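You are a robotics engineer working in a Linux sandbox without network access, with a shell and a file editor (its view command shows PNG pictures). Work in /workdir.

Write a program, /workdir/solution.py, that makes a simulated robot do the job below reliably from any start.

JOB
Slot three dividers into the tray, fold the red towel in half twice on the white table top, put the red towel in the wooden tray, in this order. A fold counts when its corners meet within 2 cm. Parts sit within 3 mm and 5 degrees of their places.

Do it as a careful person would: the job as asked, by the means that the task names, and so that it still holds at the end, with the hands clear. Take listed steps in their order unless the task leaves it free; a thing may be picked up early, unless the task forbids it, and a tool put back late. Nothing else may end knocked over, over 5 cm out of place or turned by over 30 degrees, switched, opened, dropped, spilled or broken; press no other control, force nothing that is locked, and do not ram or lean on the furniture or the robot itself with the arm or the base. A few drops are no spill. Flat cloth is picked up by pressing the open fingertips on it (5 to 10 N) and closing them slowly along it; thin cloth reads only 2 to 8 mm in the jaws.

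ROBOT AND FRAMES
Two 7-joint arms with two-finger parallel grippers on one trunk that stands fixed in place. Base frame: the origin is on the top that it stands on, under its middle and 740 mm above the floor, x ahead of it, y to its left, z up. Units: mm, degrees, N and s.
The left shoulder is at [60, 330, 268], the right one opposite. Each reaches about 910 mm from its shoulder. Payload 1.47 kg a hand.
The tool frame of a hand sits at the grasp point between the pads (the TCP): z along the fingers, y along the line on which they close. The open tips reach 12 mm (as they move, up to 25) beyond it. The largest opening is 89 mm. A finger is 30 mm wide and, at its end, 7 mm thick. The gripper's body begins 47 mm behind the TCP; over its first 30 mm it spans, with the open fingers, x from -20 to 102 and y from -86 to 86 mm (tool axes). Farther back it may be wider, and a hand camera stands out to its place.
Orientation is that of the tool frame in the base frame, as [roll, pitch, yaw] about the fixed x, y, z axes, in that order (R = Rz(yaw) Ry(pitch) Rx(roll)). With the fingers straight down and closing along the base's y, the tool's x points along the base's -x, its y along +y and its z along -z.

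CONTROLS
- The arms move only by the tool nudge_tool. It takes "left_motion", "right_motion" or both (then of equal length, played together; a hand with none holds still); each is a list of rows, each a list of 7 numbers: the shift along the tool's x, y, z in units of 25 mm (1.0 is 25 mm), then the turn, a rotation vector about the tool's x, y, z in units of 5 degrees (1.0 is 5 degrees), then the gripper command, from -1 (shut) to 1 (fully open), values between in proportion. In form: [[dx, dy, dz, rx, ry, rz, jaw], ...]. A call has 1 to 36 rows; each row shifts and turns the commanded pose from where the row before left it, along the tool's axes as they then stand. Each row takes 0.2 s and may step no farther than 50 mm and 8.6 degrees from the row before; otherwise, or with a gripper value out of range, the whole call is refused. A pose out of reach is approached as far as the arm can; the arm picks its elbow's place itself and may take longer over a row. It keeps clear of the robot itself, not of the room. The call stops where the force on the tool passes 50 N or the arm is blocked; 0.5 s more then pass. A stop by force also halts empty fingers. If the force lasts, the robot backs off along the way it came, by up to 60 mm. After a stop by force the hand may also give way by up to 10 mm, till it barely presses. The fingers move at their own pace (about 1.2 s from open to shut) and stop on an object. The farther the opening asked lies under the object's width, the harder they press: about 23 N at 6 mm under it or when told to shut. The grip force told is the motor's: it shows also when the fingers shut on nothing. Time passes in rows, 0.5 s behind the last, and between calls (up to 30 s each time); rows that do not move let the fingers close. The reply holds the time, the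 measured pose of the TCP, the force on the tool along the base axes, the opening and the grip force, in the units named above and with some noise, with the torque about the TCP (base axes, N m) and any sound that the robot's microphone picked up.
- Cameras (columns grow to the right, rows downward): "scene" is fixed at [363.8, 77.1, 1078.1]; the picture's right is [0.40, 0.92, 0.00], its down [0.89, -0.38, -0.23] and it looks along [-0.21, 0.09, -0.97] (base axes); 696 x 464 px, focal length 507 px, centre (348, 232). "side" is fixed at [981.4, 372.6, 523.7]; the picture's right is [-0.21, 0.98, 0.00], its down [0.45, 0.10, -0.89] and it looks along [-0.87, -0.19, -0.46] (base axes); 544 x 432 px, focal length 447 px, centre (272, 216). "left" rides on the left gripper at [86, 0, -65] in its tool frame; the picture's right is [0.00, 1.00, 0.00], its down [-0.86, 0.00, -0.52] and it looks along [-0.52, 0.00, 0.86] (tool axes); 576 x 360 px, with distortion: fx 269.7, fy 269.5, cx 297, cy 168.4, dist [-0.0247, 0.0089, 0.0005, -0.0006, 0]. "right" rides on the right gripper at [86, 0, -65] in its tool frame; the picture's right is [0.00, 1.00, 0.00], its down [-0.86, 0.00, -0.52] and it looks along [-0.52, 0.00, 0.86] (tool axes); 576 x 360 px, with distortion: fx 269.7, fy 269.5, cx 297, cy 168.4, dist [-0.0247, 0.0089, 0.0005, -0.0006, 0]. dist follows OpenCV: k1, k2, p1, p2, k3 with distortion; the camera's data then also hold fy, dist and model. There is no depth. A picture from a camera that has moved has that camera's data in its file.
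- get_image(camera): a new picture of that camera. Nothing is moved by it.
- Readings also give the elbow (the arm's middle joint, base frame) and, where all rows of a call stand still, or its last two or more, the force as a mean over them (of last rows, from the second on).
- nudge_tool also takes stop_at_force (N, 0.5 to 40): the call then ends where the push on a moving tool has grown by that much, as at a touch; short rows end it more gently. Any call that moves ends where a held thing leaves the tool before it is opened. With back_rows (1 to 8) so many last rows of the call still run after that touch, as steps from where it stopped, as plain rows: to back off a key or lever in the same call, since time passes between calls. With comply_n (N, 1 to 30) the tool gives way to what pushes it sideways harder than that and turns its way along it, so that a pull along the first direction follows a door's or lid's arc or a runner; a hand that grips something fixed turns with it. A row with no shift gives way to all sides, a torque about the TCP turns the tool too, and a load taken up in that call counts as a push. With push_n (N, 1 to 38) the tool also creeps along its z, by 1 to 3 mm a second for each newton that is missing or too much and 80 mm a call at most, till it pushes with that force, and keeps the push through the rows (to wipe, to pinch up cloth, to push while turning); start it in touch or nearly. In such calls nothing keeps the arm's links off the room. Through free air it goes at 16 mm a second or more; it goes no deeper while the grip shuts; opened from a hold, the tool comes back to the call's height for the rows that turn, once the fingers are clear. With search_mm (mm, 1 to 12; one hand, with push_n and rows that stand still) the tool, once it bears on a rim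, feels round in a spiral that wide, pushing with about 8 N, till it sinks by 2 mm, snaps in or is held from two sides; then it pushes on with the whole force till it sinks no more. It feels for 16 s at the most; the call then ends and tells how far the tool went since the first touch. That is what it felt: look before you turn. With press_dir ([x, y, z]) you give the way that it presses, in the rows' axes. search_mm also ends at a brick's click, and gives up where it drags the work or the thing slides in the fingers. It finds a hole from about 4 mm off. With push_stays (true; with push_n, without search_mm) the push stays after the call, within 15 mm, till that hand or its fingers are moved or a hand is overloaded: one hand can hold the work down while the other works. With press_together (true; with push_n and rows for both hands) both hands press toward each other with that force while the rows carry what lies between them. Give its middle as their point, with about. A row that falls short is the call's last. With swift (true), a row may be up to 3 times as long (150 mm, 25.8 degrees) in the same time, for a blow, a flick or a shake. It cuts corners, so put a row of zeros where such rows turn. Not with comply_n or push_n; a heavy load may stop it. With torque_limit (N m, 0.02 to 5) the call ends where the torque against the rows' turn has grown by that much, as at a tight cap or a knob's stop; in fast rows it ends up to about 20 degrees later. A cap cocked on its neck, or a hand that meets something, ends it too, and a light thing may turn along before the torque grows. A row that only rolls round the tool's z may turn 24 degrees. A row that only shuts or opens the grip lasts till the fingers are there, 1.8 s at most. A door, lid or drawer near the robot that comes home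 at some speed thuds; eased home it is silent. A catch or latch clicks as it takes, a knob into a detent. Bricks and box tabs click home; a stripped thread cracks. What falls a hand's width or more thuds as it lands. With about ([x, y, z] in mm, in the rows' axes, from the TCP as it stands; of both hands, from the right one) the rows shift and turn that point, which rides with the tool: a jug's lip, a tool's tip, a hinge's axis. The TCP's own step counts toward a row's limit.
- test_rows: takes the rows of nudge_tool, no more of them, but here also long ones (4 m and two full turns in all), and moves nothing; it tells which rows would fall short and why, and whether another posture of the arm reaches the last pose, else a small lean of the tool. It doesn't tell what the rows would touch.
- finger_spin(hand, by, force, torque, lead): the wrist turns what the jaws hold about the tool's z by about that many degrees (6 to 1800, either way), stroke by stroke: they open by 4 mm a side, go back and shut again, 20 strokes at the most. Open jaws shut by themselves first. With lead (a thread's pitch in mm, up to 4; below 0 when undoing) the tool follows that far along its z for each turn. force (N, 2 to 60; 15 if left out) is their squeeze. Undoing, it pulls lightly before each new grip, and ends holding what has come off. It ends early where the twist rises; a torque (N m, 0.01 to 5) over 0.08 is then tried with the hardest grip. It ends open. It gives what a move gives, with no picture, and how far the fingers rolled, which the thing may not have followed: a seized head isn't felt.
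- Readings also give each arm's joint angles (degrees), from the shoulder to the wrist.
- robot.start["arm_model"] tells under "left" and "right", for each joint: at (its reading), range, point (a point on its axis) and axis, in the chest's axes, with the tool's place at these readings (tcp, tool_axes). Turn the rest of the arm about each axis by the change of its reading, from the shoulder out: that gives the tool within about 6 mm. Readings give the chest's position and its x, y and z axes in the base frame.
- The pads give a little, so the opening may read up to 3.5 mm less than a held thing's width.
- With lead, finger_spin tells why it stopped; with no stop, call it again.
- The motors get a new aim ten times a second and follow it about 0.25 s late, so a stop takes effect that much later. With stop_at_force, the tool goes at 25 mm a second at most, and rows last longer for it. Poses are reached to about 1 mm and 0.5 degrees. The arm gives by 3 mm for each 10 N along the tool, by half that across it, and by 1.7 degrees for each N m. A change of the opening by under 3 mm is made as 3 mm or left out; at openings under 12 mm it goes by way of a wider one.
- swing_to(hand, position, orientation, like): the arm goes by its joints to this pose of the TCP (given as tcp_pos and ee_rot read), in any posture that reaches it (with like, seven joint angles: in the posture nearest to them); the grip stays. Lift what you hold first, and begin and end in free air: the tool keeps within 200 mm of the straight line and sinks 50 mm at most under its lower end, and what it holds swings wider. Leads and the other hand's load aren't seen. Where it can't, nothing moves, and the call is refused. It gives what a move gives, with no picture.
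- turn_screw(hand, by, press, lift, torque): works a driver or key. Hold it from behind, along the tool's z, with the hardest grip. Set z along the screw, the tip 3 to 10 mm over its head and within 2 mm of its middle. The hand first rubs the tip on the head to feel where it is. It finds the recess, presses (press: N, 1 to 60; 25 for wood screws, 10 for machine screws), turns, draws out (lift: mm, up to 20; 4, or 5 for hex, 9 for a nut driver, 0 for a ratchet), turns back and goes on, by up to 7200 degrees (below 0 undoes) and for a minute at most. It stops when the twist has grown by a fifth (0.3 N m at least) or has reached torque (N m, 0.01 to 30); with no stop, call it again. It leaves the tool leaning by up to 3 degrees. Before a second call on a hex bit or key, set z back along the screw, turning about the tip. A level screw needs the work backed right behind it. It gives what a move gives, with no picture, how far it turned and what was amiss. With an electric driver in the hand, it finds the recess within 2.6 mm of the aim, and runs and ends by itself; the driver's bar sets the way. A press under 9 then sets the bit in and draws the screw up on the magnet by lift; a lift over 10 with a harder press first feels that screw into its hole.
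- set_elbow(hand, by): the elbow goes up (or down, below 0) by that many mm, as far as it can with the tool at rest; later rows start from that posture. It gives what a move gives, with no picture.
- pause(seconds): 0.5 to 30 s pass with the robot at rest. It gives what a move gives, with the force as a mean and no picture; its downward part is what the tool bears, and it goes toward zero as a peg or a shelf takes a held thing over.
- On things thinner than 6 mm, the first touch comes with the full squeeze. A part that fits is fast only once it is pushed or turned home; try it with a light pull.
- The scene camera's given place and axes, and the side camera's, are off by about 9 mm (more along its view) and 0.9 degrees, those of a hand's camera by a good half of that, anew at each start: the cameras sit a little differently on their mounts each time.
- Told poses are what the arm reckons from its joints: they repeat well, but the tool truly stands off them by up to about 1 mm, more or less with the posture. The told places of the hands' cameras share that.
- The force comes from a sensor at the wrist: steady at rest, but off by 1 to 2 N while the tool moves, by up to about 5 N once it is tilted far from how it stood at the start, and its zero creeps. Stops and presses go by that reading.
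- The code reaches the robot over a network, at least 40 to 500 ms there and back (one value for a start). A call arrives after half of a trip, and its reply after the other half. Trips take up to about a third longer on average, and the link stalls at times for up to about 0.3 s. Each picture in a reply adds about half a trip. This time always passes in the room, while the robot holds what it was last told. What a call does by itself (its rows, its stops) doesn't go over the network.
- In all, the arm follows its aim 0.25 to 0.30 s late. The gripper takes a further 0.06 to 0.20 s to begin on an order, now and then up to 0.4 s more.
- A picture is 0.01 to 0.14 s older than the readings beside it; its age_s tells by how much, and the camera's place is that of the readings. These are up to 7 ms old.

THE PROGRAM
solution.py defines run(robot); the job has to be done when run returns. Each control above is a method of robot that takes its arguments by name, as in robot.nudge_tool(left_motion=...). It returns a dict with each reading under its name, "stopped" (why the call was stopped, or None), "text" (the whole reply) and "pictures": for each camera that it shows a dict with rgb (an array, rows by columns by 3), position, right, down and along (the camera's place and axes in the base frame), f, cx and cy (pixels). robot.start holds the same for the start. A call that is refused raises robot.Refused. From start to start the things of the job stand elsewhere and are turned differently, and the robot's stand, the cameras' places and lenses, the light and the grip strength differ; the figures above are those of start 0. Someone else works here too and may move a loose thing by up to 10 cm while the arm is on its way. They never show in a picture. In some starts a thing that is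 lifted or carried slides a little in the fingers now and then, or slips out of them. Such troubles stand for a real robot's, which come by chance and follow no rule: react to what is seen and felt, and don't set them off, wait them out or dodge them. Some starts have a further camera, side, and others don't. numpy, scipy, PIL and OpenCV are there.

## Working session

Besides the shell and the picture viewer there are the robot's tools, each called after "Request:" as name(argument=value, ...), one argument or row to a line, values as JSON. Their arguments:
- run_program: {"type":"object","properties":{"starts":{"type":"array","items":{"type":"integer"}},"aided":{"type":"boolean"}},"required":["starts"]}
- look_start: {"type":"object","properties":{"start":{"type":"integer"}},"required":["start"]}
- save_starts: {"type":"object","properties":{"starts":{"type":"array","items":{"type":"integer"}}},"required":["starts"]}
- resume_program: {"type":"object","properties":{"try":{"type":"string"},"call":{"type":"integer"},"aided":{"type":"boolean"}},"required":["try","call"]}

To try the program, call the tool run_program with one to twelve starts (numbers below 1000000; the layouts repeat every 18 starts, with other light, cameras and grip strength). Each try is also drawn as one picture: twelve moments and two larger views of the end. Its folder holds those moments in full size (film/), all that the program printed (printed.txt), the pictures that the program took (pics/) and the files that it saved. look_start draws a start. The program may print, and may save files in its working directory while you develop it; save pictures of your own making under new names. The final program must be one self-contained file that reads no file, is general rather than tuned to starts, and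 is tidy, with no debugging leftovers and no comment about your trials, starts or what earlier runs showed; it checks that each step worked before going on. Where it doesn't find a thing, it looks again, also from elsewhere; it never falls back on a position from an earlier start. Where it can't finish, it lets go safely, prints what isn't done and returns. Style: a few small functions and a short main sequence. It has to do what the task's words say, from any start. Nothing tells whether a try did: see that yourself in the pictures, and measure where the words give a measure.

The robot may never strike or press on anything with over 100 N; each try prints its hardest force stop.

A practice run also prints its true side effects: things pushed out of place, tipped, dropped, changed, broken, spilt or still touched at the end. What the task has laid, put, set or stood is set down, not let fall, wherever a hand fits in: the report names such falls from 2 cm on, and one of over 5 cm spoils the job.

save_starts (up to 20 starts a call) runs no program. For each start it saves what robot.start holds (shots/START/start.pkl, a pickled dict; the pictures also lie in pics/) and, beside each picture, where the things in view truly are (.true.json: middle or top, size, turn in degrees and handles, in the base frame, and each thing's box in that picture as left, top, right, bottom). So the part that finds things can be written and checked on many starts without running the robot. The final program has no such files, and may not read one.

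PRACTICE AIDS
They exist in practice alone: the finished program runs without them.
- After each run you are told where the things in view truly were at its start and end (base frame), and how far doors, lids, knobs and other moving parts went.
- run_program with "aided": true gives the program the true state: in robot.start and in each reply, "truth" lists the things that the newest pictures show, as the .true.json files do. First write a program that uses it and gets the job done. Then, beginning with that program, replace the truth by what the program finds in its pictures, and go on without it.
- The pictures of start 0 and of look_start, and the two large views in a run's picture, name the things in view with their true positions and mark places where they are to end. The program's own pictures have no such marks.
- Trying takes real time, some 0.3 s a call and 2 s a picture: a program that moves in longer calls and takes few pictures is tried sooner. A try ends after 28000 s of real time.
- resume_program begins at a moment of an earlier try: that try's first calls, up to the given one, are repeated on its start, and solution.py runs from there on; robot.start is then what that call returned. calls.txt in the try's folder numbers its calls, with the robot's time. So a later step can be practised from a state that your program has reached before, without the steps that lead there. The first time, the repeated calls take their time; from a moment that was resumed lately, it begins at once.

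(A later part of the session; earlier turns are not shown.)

```bash
cd /workdir; cat dev/div.py; diff dev/tow.py dev/tow11.py; cat dev/ed.py dev/tl.sh; cat runs/122_start8/log.txt | cut -c1-260
```

```text
# ---------------------------------------------------------------- handling the dividers
# `side` is 1 where the tray stands on the left and -1 where it stands on the right.
CARRY = 200.    # height at which a divider clears all things, even if it hangs askew


def lookouts(rig, side):
    """Pictures from high up that cover the table between them."""
    near, far = HANDS[::side]
    for hand, x, y in ((near, 390, -40), (near, 380, 330), (near, 330, 620), (near, 520, 100), (far, 390, -330)):
        rig.stand_clear(OTHER[hand])
        yield rig.look(hand, [x, y * side], 450)


def find_tray(rig):
    for x in (400, 330, 480):
        for hand in HANDS:
            tray = see_tray(rig.look(hand, [x, 480 * SIDE[hand]], 500))
            if tray:
                return see_tray(rig.look(hand, tray.middle + [0, 60 * SIDE[hand]], 420, 90 * SIDE[hand])) or tray
    raise Setback('the tray is not in view')


def inspect_tray(rig, tray):
    """The tray as it stands now, the dividers that are seated in it by their slots, and the picture."""
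    side = int(np.sign(tray.middle[1]))
    for height in (330, 450, 330, 330):
        above = in_slot(tray, SLOTS[1]).middle + in_slot(tray, 0).axes @ [60, 0, 0]
        pic = rig.look(HANDS[::side][0], above, height, 90 * side)
        seen = see_tray(pic, tray)
        if seen and np.linalg.norm(seen.middle - tray.middle) < 25:
            return seen, {slot: in_slot(seen, slot) for slot in SLOTS if is_seated(pic, in_slot(seen, slot))}, pic
        tray = seen or find_tray(rig)
    raise Setback('the tray is not in view')


def pose_for(hold, middle, axes):
    """The tool's pose that holds a divider that way; `axes` are the divider's length, the way between the fingers and the way along them."""
    return pose_of(hold.hand, middle + axes @ [hold.offset, 0, -20 if hold.by_edges else -25], axes @ turn([0, hold.pitch, 0]))


def best_grasp(side, divider):
    """How to take a divider, and the tool's pose for it: by its edges if it lies flat, else by its faces."""
    by_edges, found = abs(divider.axes[2, 1]) > .7, []
    hands, down = HANDS[::-side if by_edges else side], divider.axes[:, 1 if by_edges else 2]
    for (offset, pitch), hand, way in product(((30, 0), (60, 0), (80, -20)), hands, (1, -1)):
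        x, z, hold = divider.axes[:, 0] * way, down * -np.sign(down[2]), Hold(hand, offset, pitch, by_edges)
        pose = pose_for(hold, divider.middle, np.c_[x, np.cross(z, x), z])
        wrist, camera = backed(pose, 180)[:2], pose[:2] + 105 * x[:2]
        own, twist = wrist - SHOULDER[hand], abs(wrap(pose[3] - bearing(wrist - SHOULDER[hand])))
        room = min(0, np.hypot(*own) - 215, 700 - np.hypot(*own), np.linalg.norm(wrist - SHOULDER[OTHER[hand]]) - 148, 2 * (145 - twist),
                   np.hypot(*wrist) - 140, max(wrist[0] - 65, wrist[1] * SIDE[hand]),
                   *[np.linalg.norm(point - post) - 105 for post in (0, *SHOULDER.values()) for point in (camera, pose[:2])])
        found.append((hands.index(hand) + offset / 100 - pitch / 10 + twist / 1000 - room, hold, pose))
    return min(found, key=lambda grasp: grasp[0])[1:]


def locate_divider(rig, side, patch, seated):
    """Look at a divider from right above it, and from both sides too if it doesn't stand upright."""
    near, far = HANDS[::side]
    hand = near if np.linalg.norm(patch[0] - SHOULDER[near]) < 720 else far
    rig.stand_clear(OTHER[hand])

    def view(across):
        ahead = wrap(heading, 180) if np.linalg.norm(spot - SHOULDER[hand]) > 300 else heading_near(heading, bearing(spot - SHOULDER[hand]))
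        return rig.look(hand, spot + quadrant(ahead) @ [30, across], 260, ahead, 20)

    for _ in range(3):
        spot, heading, _ = patch
        pic = view(0)
        patch = spot_divider(pic, spot, 260, seated, .004) or spot_divider(pic, spot, 260, seated)
        need(patch, 'a divider was lost from view')
        if np.linalg.norm(patch[0] - spot) < 12 and abs(wrap(patch[1] - heading, 180)) < 15:
            break
    spot, heading, width = patch
    if width < 25:
        return fit_divider([pic], np.r_[spot, 29], attitude(heading), (14, 7, 3, 2), [.02, .05, 3, 9, 3, .05, .1])
    pics = [pic, view(70), view(-70)]
    fits = [fit_divider(pics, pic.hit(pic.project(np.r_[spot, 30]), z)[0], attitude(heading, 0, roll), (22, 12, 6, 3, 2), [.02] * 6 + [9])
            for z in (5, 30, 55) for roll in (-45, 0, 45, 90)]
    return max(fits, key=lambda fit: fit.share)


def backed(pose, distance):
    return np.r_[pose[:3] - distance * attitude(*pose[3:])[:, 2], pose[3:]]


def bring(rig, hand, *poses, arc=False):
    for pose in poses:
        need(rig.move({hand: pose}, 35, arc) and rig.holds(hand), 'a divider slipped or was out of reach')


def hand_over(rig, hold):
    """Pass a divider to the other hand, which takes it by its faces at the free end."""
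    giver, taken = hold.hand, Hold(OTHER[hold.hand], 62, 0, False)
    rig.park(taken.hand)
    pose = pose_for(hold, np.array([310, 0, 150]), attitude(180, 0, 45 * hold.by_edges * SIDE[giver]))
    bring(rig, giver, [300, 0, CARRY, rig.pose(giver)[3], hold.pitch], pose)
    for _ in range(3):
        held = held_divider(rig.picture(giver), rig.read(giver, 'tcp_pos'), rig.axes(giver), hold)
        log('to hand over', held.middle, angles_of(held.axes), held.share); dv(rig) #D
        x, z = -held.axes[:, 0], held.axes[:, 2] * -np.sign(held.axes[2, 2])
        pose = pose_for(taken, held.middle, np.c_[x, np.cross(z, x), z])
        rig.grip({taken.hand: 50})
        rig.swing(taken.hand, backed(pose, 80) + [40, 0, 0, 0, 0, 0])
        rig.move({taken.hand: backed(pose, 60)})
        if rig.move({taken.hand: pose}, 15, stop_at_force=8):
            rig.grip({taken.hand: 0})
        show(rig, 'handed') #D
        if rig.holds(taken.hand):
            withdraw(rig, giver, 70 if hold.by_edges else 40)
            return taken
        withdraw(rig, taken.hand, 50)
        need(rig.holds(giver), 'a divider slipped')
    raise Setback('a divider was missed by the other hand')


def withdraw(rig, hand, opening):
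    """Open a hand and take it away from the other one."""
    rig.grip({hand: opening})
    rig.move({hand: backed(rig.pose(hand), 70)}, 25)
    rig.move({hand: [300, 160 * SIDE[hand], 300, rig.pose(hand)[3]]})
    rig.stand_clear(hand)


def fetch_divider(rig, side, pic, seated):
    """Get a divider that isn't seated into the hand on the tray's side, upright and held by its faces."""
    near, far = HANDS[::side]
    patches = (spot_divider(pic, pic.hit([[297, 168]], 30)[0, :2], 460, seated) for pic in chain([pic], lookouts(rig, side)))
    patch = next(filter(None, patches), None)
    need(patch, 'no further divider is in view')
    divider = locate_divider(rig, side, patch, seated)
    hold, pose = best_grasp(side, divider)
    hand, width, opening = (hold.hand, 47, 64) if hold.by_edges else (hold.hand, 6, 26)
    log('divider', divider.middle, divider.share, hold, pose); dv(rig) #D
    rig.stand_clear(OTHER[hand])
    rig.jaw[hand] = opening
    rig.swing(hand, backed(pose, 90))
    need(rig.move({hand: backed(pose, 40)}, 25), 'a divider is out of reach')
    rig.move({hand: backed(pose, -3 * hold.by_edges)}, 5 if hold.by_edges else 12, stop_at_force=3 if hold.by_edges else 6)
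    if hold.by_edges:
        rig.move({hand: backed(rig.pose(hand), 3)})
    rig.grip({hand: 0})
    show(rig, 'gripped') #D
    if abs(rig.read(hand, 'gripper_width') - width) > 4:
        rig.grip({hand: opening})
    rig.shift(hand, CARRY, 20)
    need(rig.holds(hand), 'a divider was missed')
    while hold.by_edges or hold.pitch or hold.hand == far:
        hold = hand_over(rig, hold)
    return hold


def insert_divider(rig, hold, tray, slot):
    """Lower the held divider into a slot; where it lands on a rim or rib, lift it, look again and try a little to the side."""
    hand, side, lever = hold.hand, SIDE[hold.hand], 0
    if rig.pose(hand)[1] * side < 200:
        bring(rig, hand, [360, 220 * side, CARRY, 10 * side], arc=True)
    for along, across in ((0, 0), (0, 0), (1.5, 0), (0, 1.7), (0, -1.7), (3, 0), (1.5, 3), (1.5, -3)):
        for _ in range(3):
            place, known = in_slot(tray, slot), tray
            rig.swing(hand, [*(place.middle[:2] + 30 * place.axes[:2, 0]), CARRY, bearing(place.axes[:, 0]), 10])
            need(rig.holds(hand), 'a divider slipped')
            pic = rig.picture(hand)
            tray = see_tray(pic, known)
            need(tray, 'the tray was lost from view')
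            if np.linalg.norm(tray.middle - known.middle) < 10:
                break
        tcp, axes, place = rig.read(hand, 'tcp_pos'), rig.axes(hand), in_slot(tray, slot)
        held = held_divider(pic, tcp, axes, hold)
        log('held', axes.T @ (held.middle - tcp), Rotation.from_matrix(axes.T @ held.axes).as_rotvec(degrees=True), held.share, 'place', place.middle); dv(rig, hand) #D
        need(held.share > .5 and (tcp - held.middle) @ held.axes[:, 2] > -41 and abs(held.axes[:, 0] @ axes[:, 2]) < .25, 'a divider slid in the fingers')
        back = place.axes @ held.axes.T
        seat = place.middle + place.axes @ [-1.2 - along * np.sign(lever), across, 0] + back @ (tcp - held.middle)
        above, below = (pose_of(hand, seat + [0, 0, z], back @ axes) for z in (44, -4))
        bring(rig, hand, above, above)
        log('above', rig.pose(hand) - above) #D
        before = rig.read(hand, 'wrist_torque')
        rig.move({hand: below}, 4, stop_at_force=10)
        lever = (rig.read(hand, 'wrist_torque') - before) @ place.axes[:, 1]
        show(rig, 'down %.1f lever %.2f' % (rig.pose(hand)[2] - seat[2], lever)) #D
        if rig.pose(hand)[2] < seat[2] + 8 or not rig.holds(hand):
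            return rig.grip({hand: 22})
        rig.move({hand: above}, 15)
    raise Setback('a divider did not go into its slot')


def set_down(rig, hand, tray):
    """Stand a held divider on the tray's free floor, or else lower it to the table's middle, and let go."""
    if SIDE[hand] * tray.middle[1] > 0 and rig.read(hand, 'gripper_width') < 10:
        heading = heading_near(tray.heading, 0)
        pose = [*(tray.middle - 55 * unit(tray.heading) + 35 * unit(heading)), CARRY, heading]
    else:
        pose = [320, 120 * np.sign(tray.middle[1]), CARRY, -40 * SIDE[hand]]
    rig.shift(hand, CARRY)
    rig.swing(hand, pose)
    if rig.holds(hand):
        rig.shift(hand, 20, 5, stop_at_force=6)
        show(rig, 'set down') #D
        rig.grip({hand: rig.read(hand, 'gripper_width') + 20})


def slot_dividers(rig, tray):
    """Fill the tray's slots; gives the tray as it stands then."""
    side = int(np.sign(tray.middle[1]))
    for _ in range(14):
        for hand in HANDS:
            if rig.pose(hand)[2] < 140:
                rig.shift(hand, 150, 20)
        rig.stand_clear(HANDS[::side][1])
        tray, seated, pic = inspect_tray(rig, tray)
        if len(seated) == len(SLOTS):
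            return tray
        try:
            hold = fetch_divider(rig, side, pic, list(seated.values()))
            insert_divider(rig, hold, tray, next(slot for slot in SLOTS if slot not in seated))
        except Setback as setback:
            log('SETBACK', setback, rig.state['t'], _C[0]) #D
            for hand in rig.holders():
                set_down(rig, hand, tray)
    raise Setback('the dividers are not all in their slots')
39c39
< def pinch(rig, spots, span, force, toward=(0., 0.), roll=0., unroll=0.):
---
> def pinch(rig, spots, span, force, toward=(0., 0.), roll=0.):
42c42
<     if rig.grip(dict.fromkeys(spots, 0), 13, np.multiply(toward, span / 2 - 2), unroll, push_n=force):
---
>     if rig.grip(dict.fromkeys(spots, 0), max(13, int(span / 4.5)), np.multiply(toward, span / 2 - 2), 1.3 * roll, push_n=force):
323c323
<     need(pinch(rig, spots, 44, 7, (0, side), 3.5, 4.5), 'the doubled edge was not caught')
---
>     need(pinch(rig, spots, 44, 7, (0, side), 3.5), 'the doubled edge was not caught')
399c399
<     """Scoop up the folded towel's end that has no corners, with one fingertip on the table."""
---
>     """Pinch all layers of the folded towel, with one fingertip on the very end that has no corners."""
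401c401
<     for roll in (10,):
---
>     for inside in (55, 53, 57, 51):
403,405c403,404
<         spot = packet.centre + quadrant(packet.heading) @ [17 - packet.size[0] / 2, 10 * side]
<         if pinch(rig, {hand: [*spot, packet.heading + 90 * side]}, 50, 10, onward, roll):
<             rig.picture(hand)
---
>         spot = packet.centre + (inside - packet.size[0] / 2) * onward
>         if pinch(rig, {hand: [*spot, packet.heading + 90 * side]}, OPEN, 10, onward) and rig.read(hand, 'gripper_width') > 8:
419,420c418,419
<     def at(x, z):
<         return {hand: [*(place + quadrant(ahead) @ [x, 10 * side]), z, ahead + 90 * side]}
---
>     def at(x, z, roll=0):
>         return {hand: [*(place + x * unit(ahead)), z, ahead + 90 * side, 0, roll * side]}
423c422
<     carry(rig, [{hand: rig.pose(hand) + [x, 0, z, 0, 0, 0]} for x, z in ((35, 75), (115, 200))], 20)
---
>     carry(rig, [{hand: rig.pose(hand) + [x, 0, z, 0, 0, 0]} for x, z in ((20, 50), (65, 105), (100, 175))], 16)
425,426c424,426
<     carry(rig, [{hand: [place[0] + front, 300 * side, 260, 90 * side]}, at(front, 260), at(front, 205)], 25)
<     carry(rig, [at(92, 155), at(10, 95), at(-52, 48)], 14)
---
>     carry(rig, [{hand: [place[0] + front, 300 * side, 230, 90 * side]}, at(front, 230), at(front, 180)], 25)
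>     carry(rig, [at(100, 140), at(-10, 90, 10), at(-62, 66, 20)], 14)
>     carry(rig, [at(-44, 42, 18), at(-50, 40)], 6)
428c428
<     lay_off(rig, hand, unit(ahead), 40)
---
>     lay_off(rig, hand, unit(ahead), 42)
433c433
<             iron(rig, hand, place + max(end + 45, -20) * unit(ahead), -unit(ahead))
---
>             iron(rig, hand, place + max(end + 66, -20) * unit(ahead), -unit(ahead), 48)
class Ed:
    def __init__(s,n): s.f=f'/workdir/dev/{n}.py'; s.s=open(s.f).read()
    def rep(s,a,b):
        assert s.s.count(a)==1,(s.s.count(a),a); s.s=s.s.replace(a,b)
    def between(s,a,b,new):
        i=s.s.index(a); j=s.s.index(b,i) if b else len(s.s); s.s=s.s[:i]+new+s.s[j:]
    def save(s): open(s.f,'w').write(s.s)
#!/bin/bash
# towel log
for d in /workdir/runs/$1; do echo == $(basename $d); sed -n '/^DIVIDERS\|^ATTEMPT\|^RESUMED/,$p' $d/log.txt | grep -vE "takelowest|^stripe|S air|S pinched|${2:-zzzz}" | sed -e 's/array//g; s/F\[[^]]*\]//g; s/  */ /g; s/\([0-9]\.[0-9][0-9]\)[0-9]*/\1/g; s/, /,/g' | sed "s, t [0-9.]* call, c,; s,| [lr] \[ *320.-*480.400[^w]*w[0-9.]*,," | cut -c1-${3:-150}; done
  S closed t 558.1 call 6 | l [242 147  27  87   0 -10] F[-1.9, -0.5, 6.6] w4.8 | r [ 320 -480  400    0   10    0] F[-0.5, -0.2, 0.6] w30.5 
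  S pinched t 559.4 call 7 | l [242 149  46  87   0   1] F[0.6, 0.2, 0.2] w4.8 | r [ 320 -480  400    0   10    0] F[-0.6, 0.0, 0.5] w30.5 
  T #1 takepacket t 559.4 call 8 ([[423, 198, 18], [423, 206, 1], [424, 210, 3], [425, 209, 12]], 0.24, 52.0, 'spread', 19)
  T #2 hanging t 563.5 call 11 ([[386, 210, 47], [356, 149, 1], [355, 178, 15], [374, 198, 33]], 0.08, 248.0, 'spread', 82)
  S down t 576.9 call 17 | l [222 560  48  90   0   0] F[0.9, 0.2, 0.6] w4.8 | r [ 320 -480  400    0   10    0] F[-0.5, -0.2, 0.5] w30.5 
  T #3 stowtowel t 576.9 call 18 ([[399, 622, 23], [402, 579, 48], [402, 600, 35], [402, 625, 19]], 0.23, 49.0, 'spread', 54)
  T #4 seepacket t 586.7 call 24 ([[398, 623, 20], [402, 579, 45], [402, 601, 32], [402, 626, 12]], 0.25, 45.0, 'spread', 57)
packet [300.5 546.5] -2.6323471069335938 [212.8 166.3] 0.9565438681333023 [404.4 626.4] [6. 3.] 0.3830124601007419
NEAT 1
```

```bash
cd /workdir; for r in 112 113 114 115 116 117 118 119 120 121; do echo == $r; sed -e 's/array//g; s/F\[[^]]*\]//g; s/  */ /g; s/\([0-9]\.[0-9][0-9]\)[0-9]*/\1/g; s/, /,/g; s/| r .*//' runs/${r}_start8/log.txt | grep -v "S pinched" | cut -c1-150; done
```

```text
== 112
VARIANT 0
RESUMED {'opening': 50,'inside': 17,'force': 8,'roll': 4,'lateral': 10,'end': -55}
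 S closed t 558.1 call 6 | l [242 148 28 87 0 1] w8.4 
 T #1 stowtowel t 559.4 call 8 ([[404,218,17],[413,218,1],[414,222,3],[415,222,11]],0.26,44.0,'spread',18)
 T #2 pinched t 559.4 call 9 ([[404,218,17],[413,218,1],[414,222,3],[415,222,11]],0.26,44.0,'spread',18)
 T #3 hanging t 564.4 call 12 ([[363,219,50],[380,194,1],[378,198,3],[356,217,35]],0.11,238.0,'spread',57)
 T #4 front t 572.3 call 17 ([[457,633,9],[506,490,-103],[515,502,-110],[434,636,1]],0.11,197.0,'spread',193)
 S down t 580.7 call 21 | l [219 560 44 90 0 0] w6.4 
 T #5 laid t 580.7 call 22 ([[369,642,28],[468,528,-20],[466,530,-25],[385,647,8]],0.26,64.0,'spread',158)
 T #6 seepacket t 589.1 call 27 ([[363,645,28],[469,531,-14],[469,533,-18],[378,648,8]],0.28,63.0,'spread',161)
packet [317.2 570.1] -15.35 [262.5 163. ] 0.81 [429.6 627.4] [18.7 19.6] 1.28
== 113
VARIANT 0
RESUMED {'opening': 50,'inside': 17,'force': 10,'roll': 10,'unroll': 0}
 S pressed t 554.7 call 5 | l [218 150 26 86 0 -10] w51.2 
torque [0. 0.1 0. ]
 T #1 stowtowel t 554.7 call 6 ([[414,199,18],[413,208,1],[413,211,3],[415,211,11]],0.26,18.0,'spread',19)
 S closed t 558.1 call 7 | l [241 148 27 87 0 -10] w6.4 
 T #2 stowtowel t 559.6 call 9 ([[419,200,18],[417,209,1],[418,212,3],[419,212,11]],0.23,65.0,'spread',19)
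 T #3 hanging t 563.6 call 12 ([[393,188,55],[356,154,28],[364,166,35],[380,174,41]],0.08,268.0,'spread',57)
== 114
VARIANT 1
RESUMED {'opening': 64,'inside': 22,'force': 12,'roll': 8,'unroll': 0}
 S pressed t 555.0 call 5 | l [224 150 21 86 0 -8] w65.2 
torque [-0. 0.1 0. ]
 T #1 stowtowel t 555.0 call 6 ([[414,199,18],[413,208,1],[413,211,3],[415,211,11]],0.26,18.0,'spread',19)
 S closed t 558.6 call 7 | l [254 147 28 87 0 -8] w15.1 
 T #2 stowtowel t 560.0 call 9 ([[421,198,17],[419,207,1],[420,210,3],[422,210,11]],0.22,50.0,'spread',18)
 T #3 hanging t 564.2 call 12 ([[393,188,72],[351,58,1],[342,63,3],[390,194,67]],0.11,255.0,'spread',156)
== 115
VARIANT 2
RESUMED {'opening': 50,'inside': 17,'force': 8,'roll': 15,'unroll': 0}
 S pressed t 554.8 call 5 | l [219 150 29 87 0 -15] w50.7 
torque [0. 0.1 0. ]
 T #1 stowtowel t 554.8 call 6 ([[415,200,18],[413,208,1],[414,211,3],[415,211,11]],0.26,18.0,'spread',18)
 S closed t 558.2 call 7 | l [242 148 30 87 -1 -15] w6.7 
 T #2 stowtowel t 560.2 call 9 ([[426,198,17],[430,204,1],[431,208,3],[426,209,11]],0.26,42.0,'spread',17)
 T #3 hanging t 564.3 call 12 ([[372,193,53],[384,174,1],[381,179,3],[368,200,44]],0.11,249.0,'spread',56)
== 116
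VARIANT 0
TRY {'opening': 88,'inside': 56,'force': 10,'roll': 0,'unroll': 0,'lateral': -10}
 S closed t 559.5 call 6 | l [299 124 29 87 0 0] w12.3 
 T #1 stowtowel t 562.8 call 9 ([[401,204,13],[394,209,1],[396,212,3],[398,214,7]],0.12,115.0,'spread',14)
 T #2 seepacket t 575.4 call 16 ([[413,199,17],[407,206,1],[410,209,3],[411,210,11]],0.24,32.0,'spread',18)
packet [312.7 132.2] -2.82 [190.7 161. ] 0.96 [412.2 208.6] [-1.2 9. ] 0.42
TRY {'opening': 88,'inside': 56,'force': 10,'roll': 0,'unroll': 0,'lateral': -10,'full': True}
 S closed t 588.4 call 22 | l [315 121 28 87 0 0] w10.9 
 T #3 stowtowel t 591.3 call 25 ([[398,200,10],[387,204,1],[392,207,2],[394,209,4]],0.11,121.0,'spread',14)
 T #4 hanging t 594.6 call 28 ([[463,190,105],[437,189,94],[447,201,99],[459,199,102]],0.05,244.0,'spread',28)
 S down t 608.8 call 36 | l [288 541 36 90 0 0] w10.4 
 T #5 laid t 608.8 call 37 ([[383,620,23],[383,617,7],[381,629,8],[383,629,15]],0.15,64.0,'spread',17)
 T #6 seepacket t 616.9 call 42 ([[379,621,23],[378,618,7],[377,630,8],[378,631,15]],0.17,53.0,'spread',17)
packet [310.3 547.7] -1.09 [135. 165.4] 0.87 [380.2 630.9] [0.3 9. ] 0.33
== 117
VARIANT 1
TRY {'opening': 60,'inside': 42,'force': 10,'roll': 0,'unroll': 0,'lateral': -52,'full': True}
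 S closed t 558.5 call 6 | l [268 84 29 87 0 0] w5.6 
 T #1 stowtowel t 561.8 call 9 ([[385,208,16],[388,214,1],[387,217,3],[387,216,12]],0.2,97.0,'spread',16)
 T #2 hanging t 565.1 call 12 ([[393,177,63],[374,79,1],[365,82,3],[357,133,7]],0.12,220.0,'spread',117)
 S down t 581.4 call 20 | l [242 499 41 90 0 0] w2.8 
 T #3 laid t 581.4 call 21 ([[381,610,15],[449,438,19],[461,437,0],[402,529,31]],0.29,55.0,'spread',191)
 T #4 seepacket t 591.0 call 26 ([[381,611,15],[449,439,19],[461,437,-1],[402,529,30]],0.29,55.0,'spread',192)
packet [319.8 493.7] 25.45 [199.4 198.8] 0.88 [369.9 628.3] [10.1 4.1] 2.19
== 118
 S closed t 559.1 call 6 | l [300 135 29 87 -1 0] w14.3 
 T #1 hanging t 565.4 call 11 ([[434,209,93],[403,206,71],[413,218,80],[428,216,82]],0.07,231.0,'spread',38)
 S down t 577.6 call 17 | l [274 550 50 90 0 0] w12.9 
 T #2 laid t 577.6 call 18 ([[378,629,22],[386,627,7],[379,638,9],[381,637,16]],0.17,67.0,'spread',17)
 T #3 seepacket t 586.5 call 23 ([[379,627,23],[384,626,7],[378,637,9],[380,636,16]],0.18,54.0,'spread',17)
packet [307.6 551.5] 2.04 [148.6 164.9] 0.98 [379.5 636.7] [1.8 8.9] 0.40
 S ironed t 597.6 call 29 | l [258 550 24 90 0 2] w82.9 
 T #4 ironed t 598.9 call 31 ([[331,629,25],[338,631,7],[330,641,8],[333,640,15]],0.19,51.0,'spread',20)
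 T #5 seepacket t 601.7 call 34 ([[331,629,25],[338,631,7],[330,641,8],[333,640,15]],0.19,51.0,'spread',20)
packet [259.9 551.5] 6.42 [158.8 166.3] 0.97 [332.3 642.1] [ 3.4 10.4] 0.52
 S ironed t 613.4 call 40 | l [227 550 26 90 0 2] w80.4 
 T #6 ironed t 615.0 call 42 ([[294,634,24],[304,634,7],[296,644,9],[299,643,15]],0.18,50.0,'spread',19)
 T #7 seepacket t 617.6 call 45 ([[294,634,24],[304,634,7],[296,644,9],[299,643,15]],0.18,50.0,'spread',19)
packet [229.6 552.5] 7.07 [158.8 166.4] 0.97 [300.2 645. ] [7.5 7.5] 0.43
 S ironed t 628.4 call 51 | l [228 551 26 90 0 2] w82.3 
 T #8 ironed t 629.6 call 53 ([[291,633,22],[301,634,7],[293,644,9],[296,643,16]],0.19,51.0,'spread',18)
 T #9 seepacket t 632.2 call 56 ([[291,633,22],[301,634,7],[293,644,9],[296,643,16]],0.19,51.0,'spread',18)
packet [225.8 552.9] 5.68 [158.7 166.4] 0.97 [298.5 644.6] [9. 9.] 0.45
NEAT 99
== 119
 S closed t 558.6 call 6 | l [316 134 29 87 0 0] w6.4 
 T #1 layoff t 563.0 call 10 ([[428,201,16],[422,210,1],[424,213,3],[426,213,11]],0.18,50.0,'spread',18)
 S set t 563.0 call 10 | l [316 134 29 87 0 0] w5.9 
 T #2 layoff t 567.4 call 12 ([[421,200,17],[416,209,1],[417,212,3],[419,212,11]],0.26,17.0,'spread',19)
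 S stroked t 567.4 call 12 | l [275 137 16 87 0 0] w88.8 
 T #3 seepacket t 572.4 call 15 ([[421,200,17],[416,209,1],[417,212,3],[419,212,11]],0.26,17.0,'spread',19)
packet [312.6 134.7] -2.20 [209.2 159.6] 0.98 [420.9 210.7] [-1.2 9. ] 0.37
 S closed t 585.0 call 21 | l [319 131 28 88 0 0] w24.4 
 T #4 hanging t 591.8 call 26 ([[447,200,81],[423,209,76],[429,214,76],[442,209,76]],0.07,225.0,'spread',26)
 S down t 604.3 call 32 | l [285 550 50 90 0 0] w8.7 
 T #5 stowtowel t 604.3 call 33 ([[392,624,25],[389,631,7],[390,636,9],[393,634,16]],0.16,67.0,'spread',20)
 T #6 layoff t 607.0 call 36 ([[392,625,24],[389,633,7],[390,637,9],[392,636,16]],0.17,60.0,'spread',19)
 S set t 607.0 call 36 | l [285 551 41 90 0 0] w8.7 
 T #7 layoff t 611.5 call 38 ([[388,626,23],[384,633,7],[385,638,9],[388,636,15]],0.21,57.0,'spread',18)
 S stroked t 611.5 call 38 | l [244 551 23 90 0 0] w88.8 
 T #8 seepacket t 615.7 call 41 ([[388,626,23],[384,633,7],[385,637,9],[388,636,15]],0.21,57.0,'spread',18)
packet [296.6 551.2] 2.88 [195.5 162.1] 0.88 [393.1 637.9] [ 7.5 10.5] 0.55
NEAT 3
== 120
 S closed t 559.7 call 6 | l [308 134 29 87 0 0] w7.3 
 T #1 layoff t 563.5 call 10 ([[417,201,17],[415,209,1],[416,212,3],[417,212,11]],0.18,59.0,'spread',18)
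 S set t 563.5 call 10 | l [310 134 42 87 0 0] w5.6 
 T #2 layoff t 567.9 call 12 ([[418,200,18],[415,208,1],[416,211,3],[418,211,11]],0.25,27.0,'spread',19)
 S stroked t 567.9 call 12 | l [267 137 16 87 1 0] w88.8 
 T #3 seepacket t 572.9 call 15 ([[418,200,17],[415,208,1],[416,211,3],[418,212,11]],0.25,27.0,'spread',18)
packet [312.9 135.5] -3.17 [201.6 159.9] 0.98 [417.6 210.6] [-2.7 9.1] 0.41
 S closed t 586.8 call 21 | l [317 134 29 86 0 0] w14.8 
 T #4 hanging t 593.3 call 26 ([[443,206,92],[427,98,1],[423,210,78],[439,208,83]],0.09,229.0,'spread',142)
 T #5 stowtowel t 607.9 call 33 ([[343,632,18],[453,531,17],[347,631,7],[345,634,11]],0.19,84.0,'spread',149)
 S down t 611.5 call 35 | l [290 551 42 90 0 0] w10.1 
 T #6 stowtowel t 611.5 call 36 ([[362,623,17],[456,530,27],[351,633,7],[354,634,11]],0.19,64.0,'spread',148)
 T #7 layoff t 614.1 call 39 ([[363,624,17],[456,530,26],[352,633,7],[354,634,11]],0.19,64.0,'spread',147)
 S set t 614.1 call 39 | l [291 552 38 90 0 0] w10.1 
 T #8 layoff t 618.5 call 41 ([[361,623,21],[455,529,23],[351,632,7],[354,633,13]],0.23,62.0,'spread',147)
 S stroked t 618.5 call 41 | l [248 550 23 90 0 0] w88.8 
 T #9 seepacket t 622.4 call 44 ([[362,623,19],[455,529,23],[351,632,7],[354,633,12]],0.23,63.0,'spread',147)
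packet [329.4 544.6] 2.54 [233. 169.9] 0.81 [362.9 633.7] [2.7 7.6] 1.01
NEAT 99
== 121
 S closed t 559.8 call 6 | l [298 136 28 87 0 0] w7.6 
 T #1 seepacket t 571.9 call 12 ([[427,198,17],[423,206,1],[424,209,3],[426,209,11]],0.26,22.0,'spread',18)
packet [317.7 135.5] -4.08 [206.9 159.6] 0.98 [426.4 208.1] [-1.2 9. ] 0.39
 S closed t 585.6 call 18 | l [312 134 31 86 0 -1] w7.3 
 T #2 seepacket t 597.6 call 24 ([[425,197,18],[420,207,1],[421,210,3],[424,209,11]],0.25,24.0,'spread',20)
packet [317.4 134.8] -3.51 [202.9 159.9] 0.98 [424.4 208.3] [-1.2 9. ] 0.32
 S closed t 611.3 call 30 | l [315 134 28 86 0 0] w14.0 
 T #3 hanging t 618.2 call 35 ([[446,199,85],[410,107,1],[394,109,1],[391,136,1]],0.11,230.0,'spread',133)
 S down t 634.5 call 43 | l [224 549 39 90 0 0] w12.9 
 T #4 stowtowel t 634.5 call 44 ([[313,621,24],[432,548,53],[506,535,-22],[424,597,32]],0.28,73.0,'spread',216)
 T #5 seepacket t 643.9 call 50 ([[313,621,25],[432,548,54],[506,535,-22],[424,597,31]],0.31,72.0,'spread',216)
packet [311.4 530.3] -8.71 [280. 180.] 0.80 [446.9 602.7] [19.1 13.4] 1.97
NEAT 99
```

```bash
cd /workdir; cat dev/sv.py | head -30; ls runs/119_start8 runs/120_start8 runs/116_start8 runs/122_start8| grep snap | tr '\n' ' '; python dev/sv.py '1[12][690]_start8' 4 'stowtowel,seepacket' 0.75
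```

```text
# raw snaps: sv.py runs cols pats scale
exec(open('/workdir/dev/base.py').read())
cols=int(sys.argv[2]); sc=float(sys.argv[4]) if len(sys.argv)>4 else 1
ims=[];labs=[]
for f in files(sys.argv[1],sys.argv[3]):
    s,pic=load(f); C=own(s); im=pic.data['rgb'][:,:,::-1]; k=sc*(.78 if 'scene' in f else 1)
    im=cv2.resize(np.clip(im*(200/np.percentile(im,90)),0,255).astype(np.uint8),None,fx=k,fy=k,interpolation=cv2.INTER_AREA)
    if C is not None:
        for i,(u,v) in enumerate((pic.project(C)*k).clip(-999,2999).astype(int).tolist()):
            cv2.circle(im,(u,v),2,(0,255,0),-1); cv2.putText(im,str(i),(u+5,v),0,.5,(255,0,0),1)
    ims.append(im); labs.append(f.split('/')[-2].split('_start')[1]+' '+f.split('/')[-1][5:-4])
mont(ims,'/workdir/view/a.png',cols,1,labs)
snap_001_left_stowtowel.pkl snap_002_left_seepacket.pkl snap_003_left_stowtowel.pkl snap_004_scene_hanging.pkl snap_005_scene_laid.pkl snap_006_left_seepacket.pkl snap_001_left_layoff.pkl snap_002_left_layoff.pkl snap_003_left_seepacket.pkl snap_004_scene_hanging.pkl snap_005_left_stowtowel.pkl snap_006_left_layoff.pkl snap_007_left_layoff.pkl snap_008_left_seepacket.pkl snap_001_left_layoff.pkl snap_002_left_layoff.pkl snap_003_left_seepacket.pkl snap_004_scene_hanging.pkl snap_005_left_stowtowel.pkl snap_006_left_stowtowel.pkl snap_007_left_layoff.pkl snap_008_left_layoff.pkl snap_009_left_seepacket.pkl snap_001_left_takepacket.pkl snap_002_scene_hanging.pkl snap_003_left_stowtowel.pkl snap_004_left_seepacket.pkl 
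```

View /workdir/view/a.png

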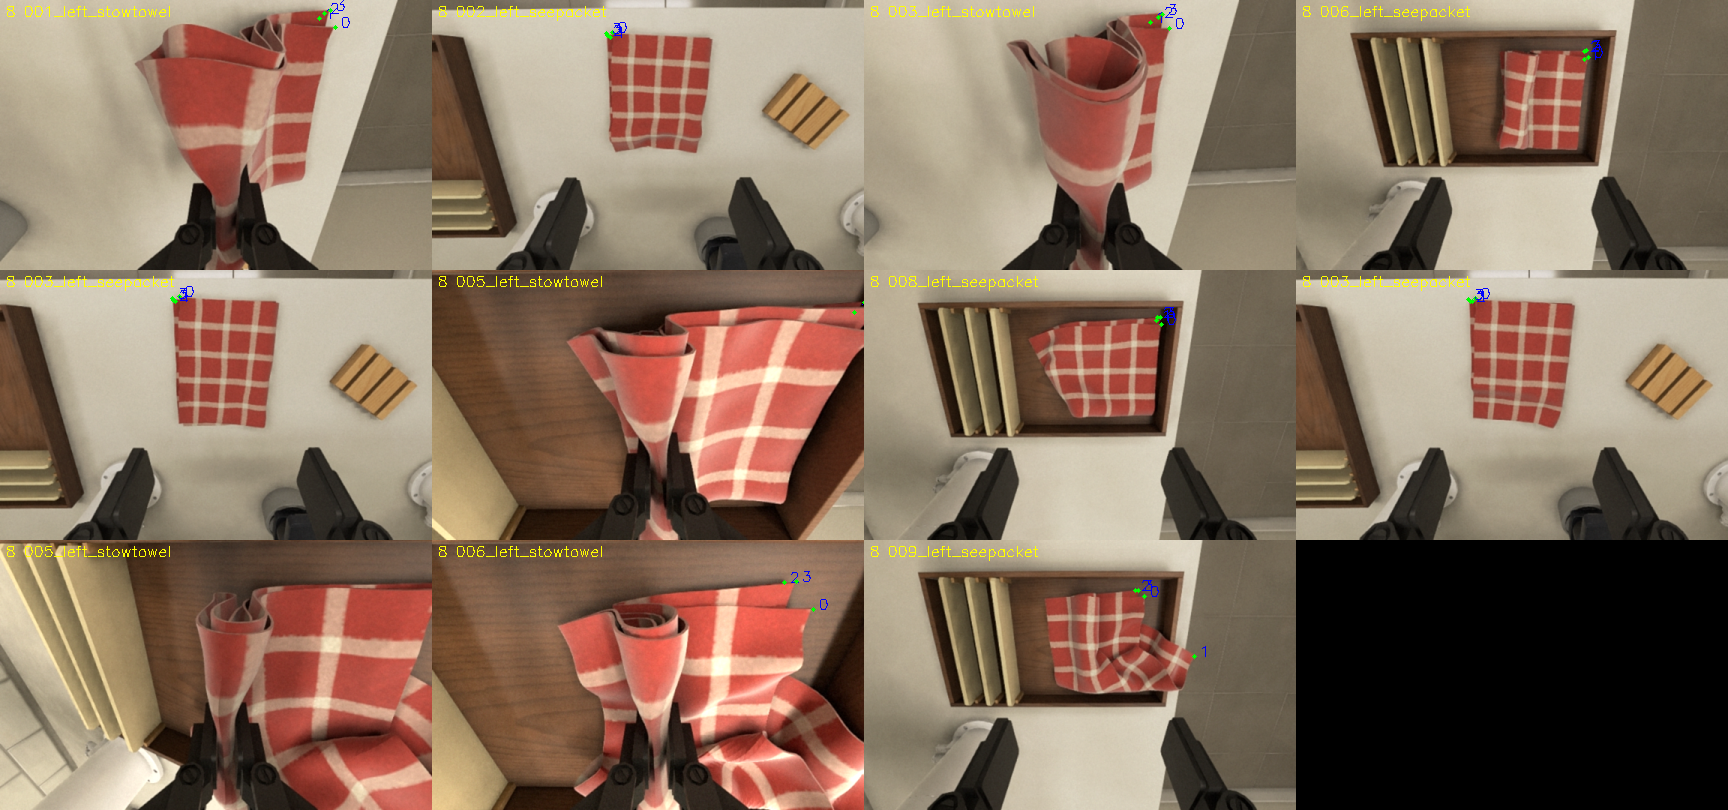

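```bash
cd /workdir; python dev/sv.py '1[12][0579]_start8' 3 '001_left_layoff,002_left_layoff,001_left_stowtowel,002_left_stowtowel' 1
```

```text
(no output)
```

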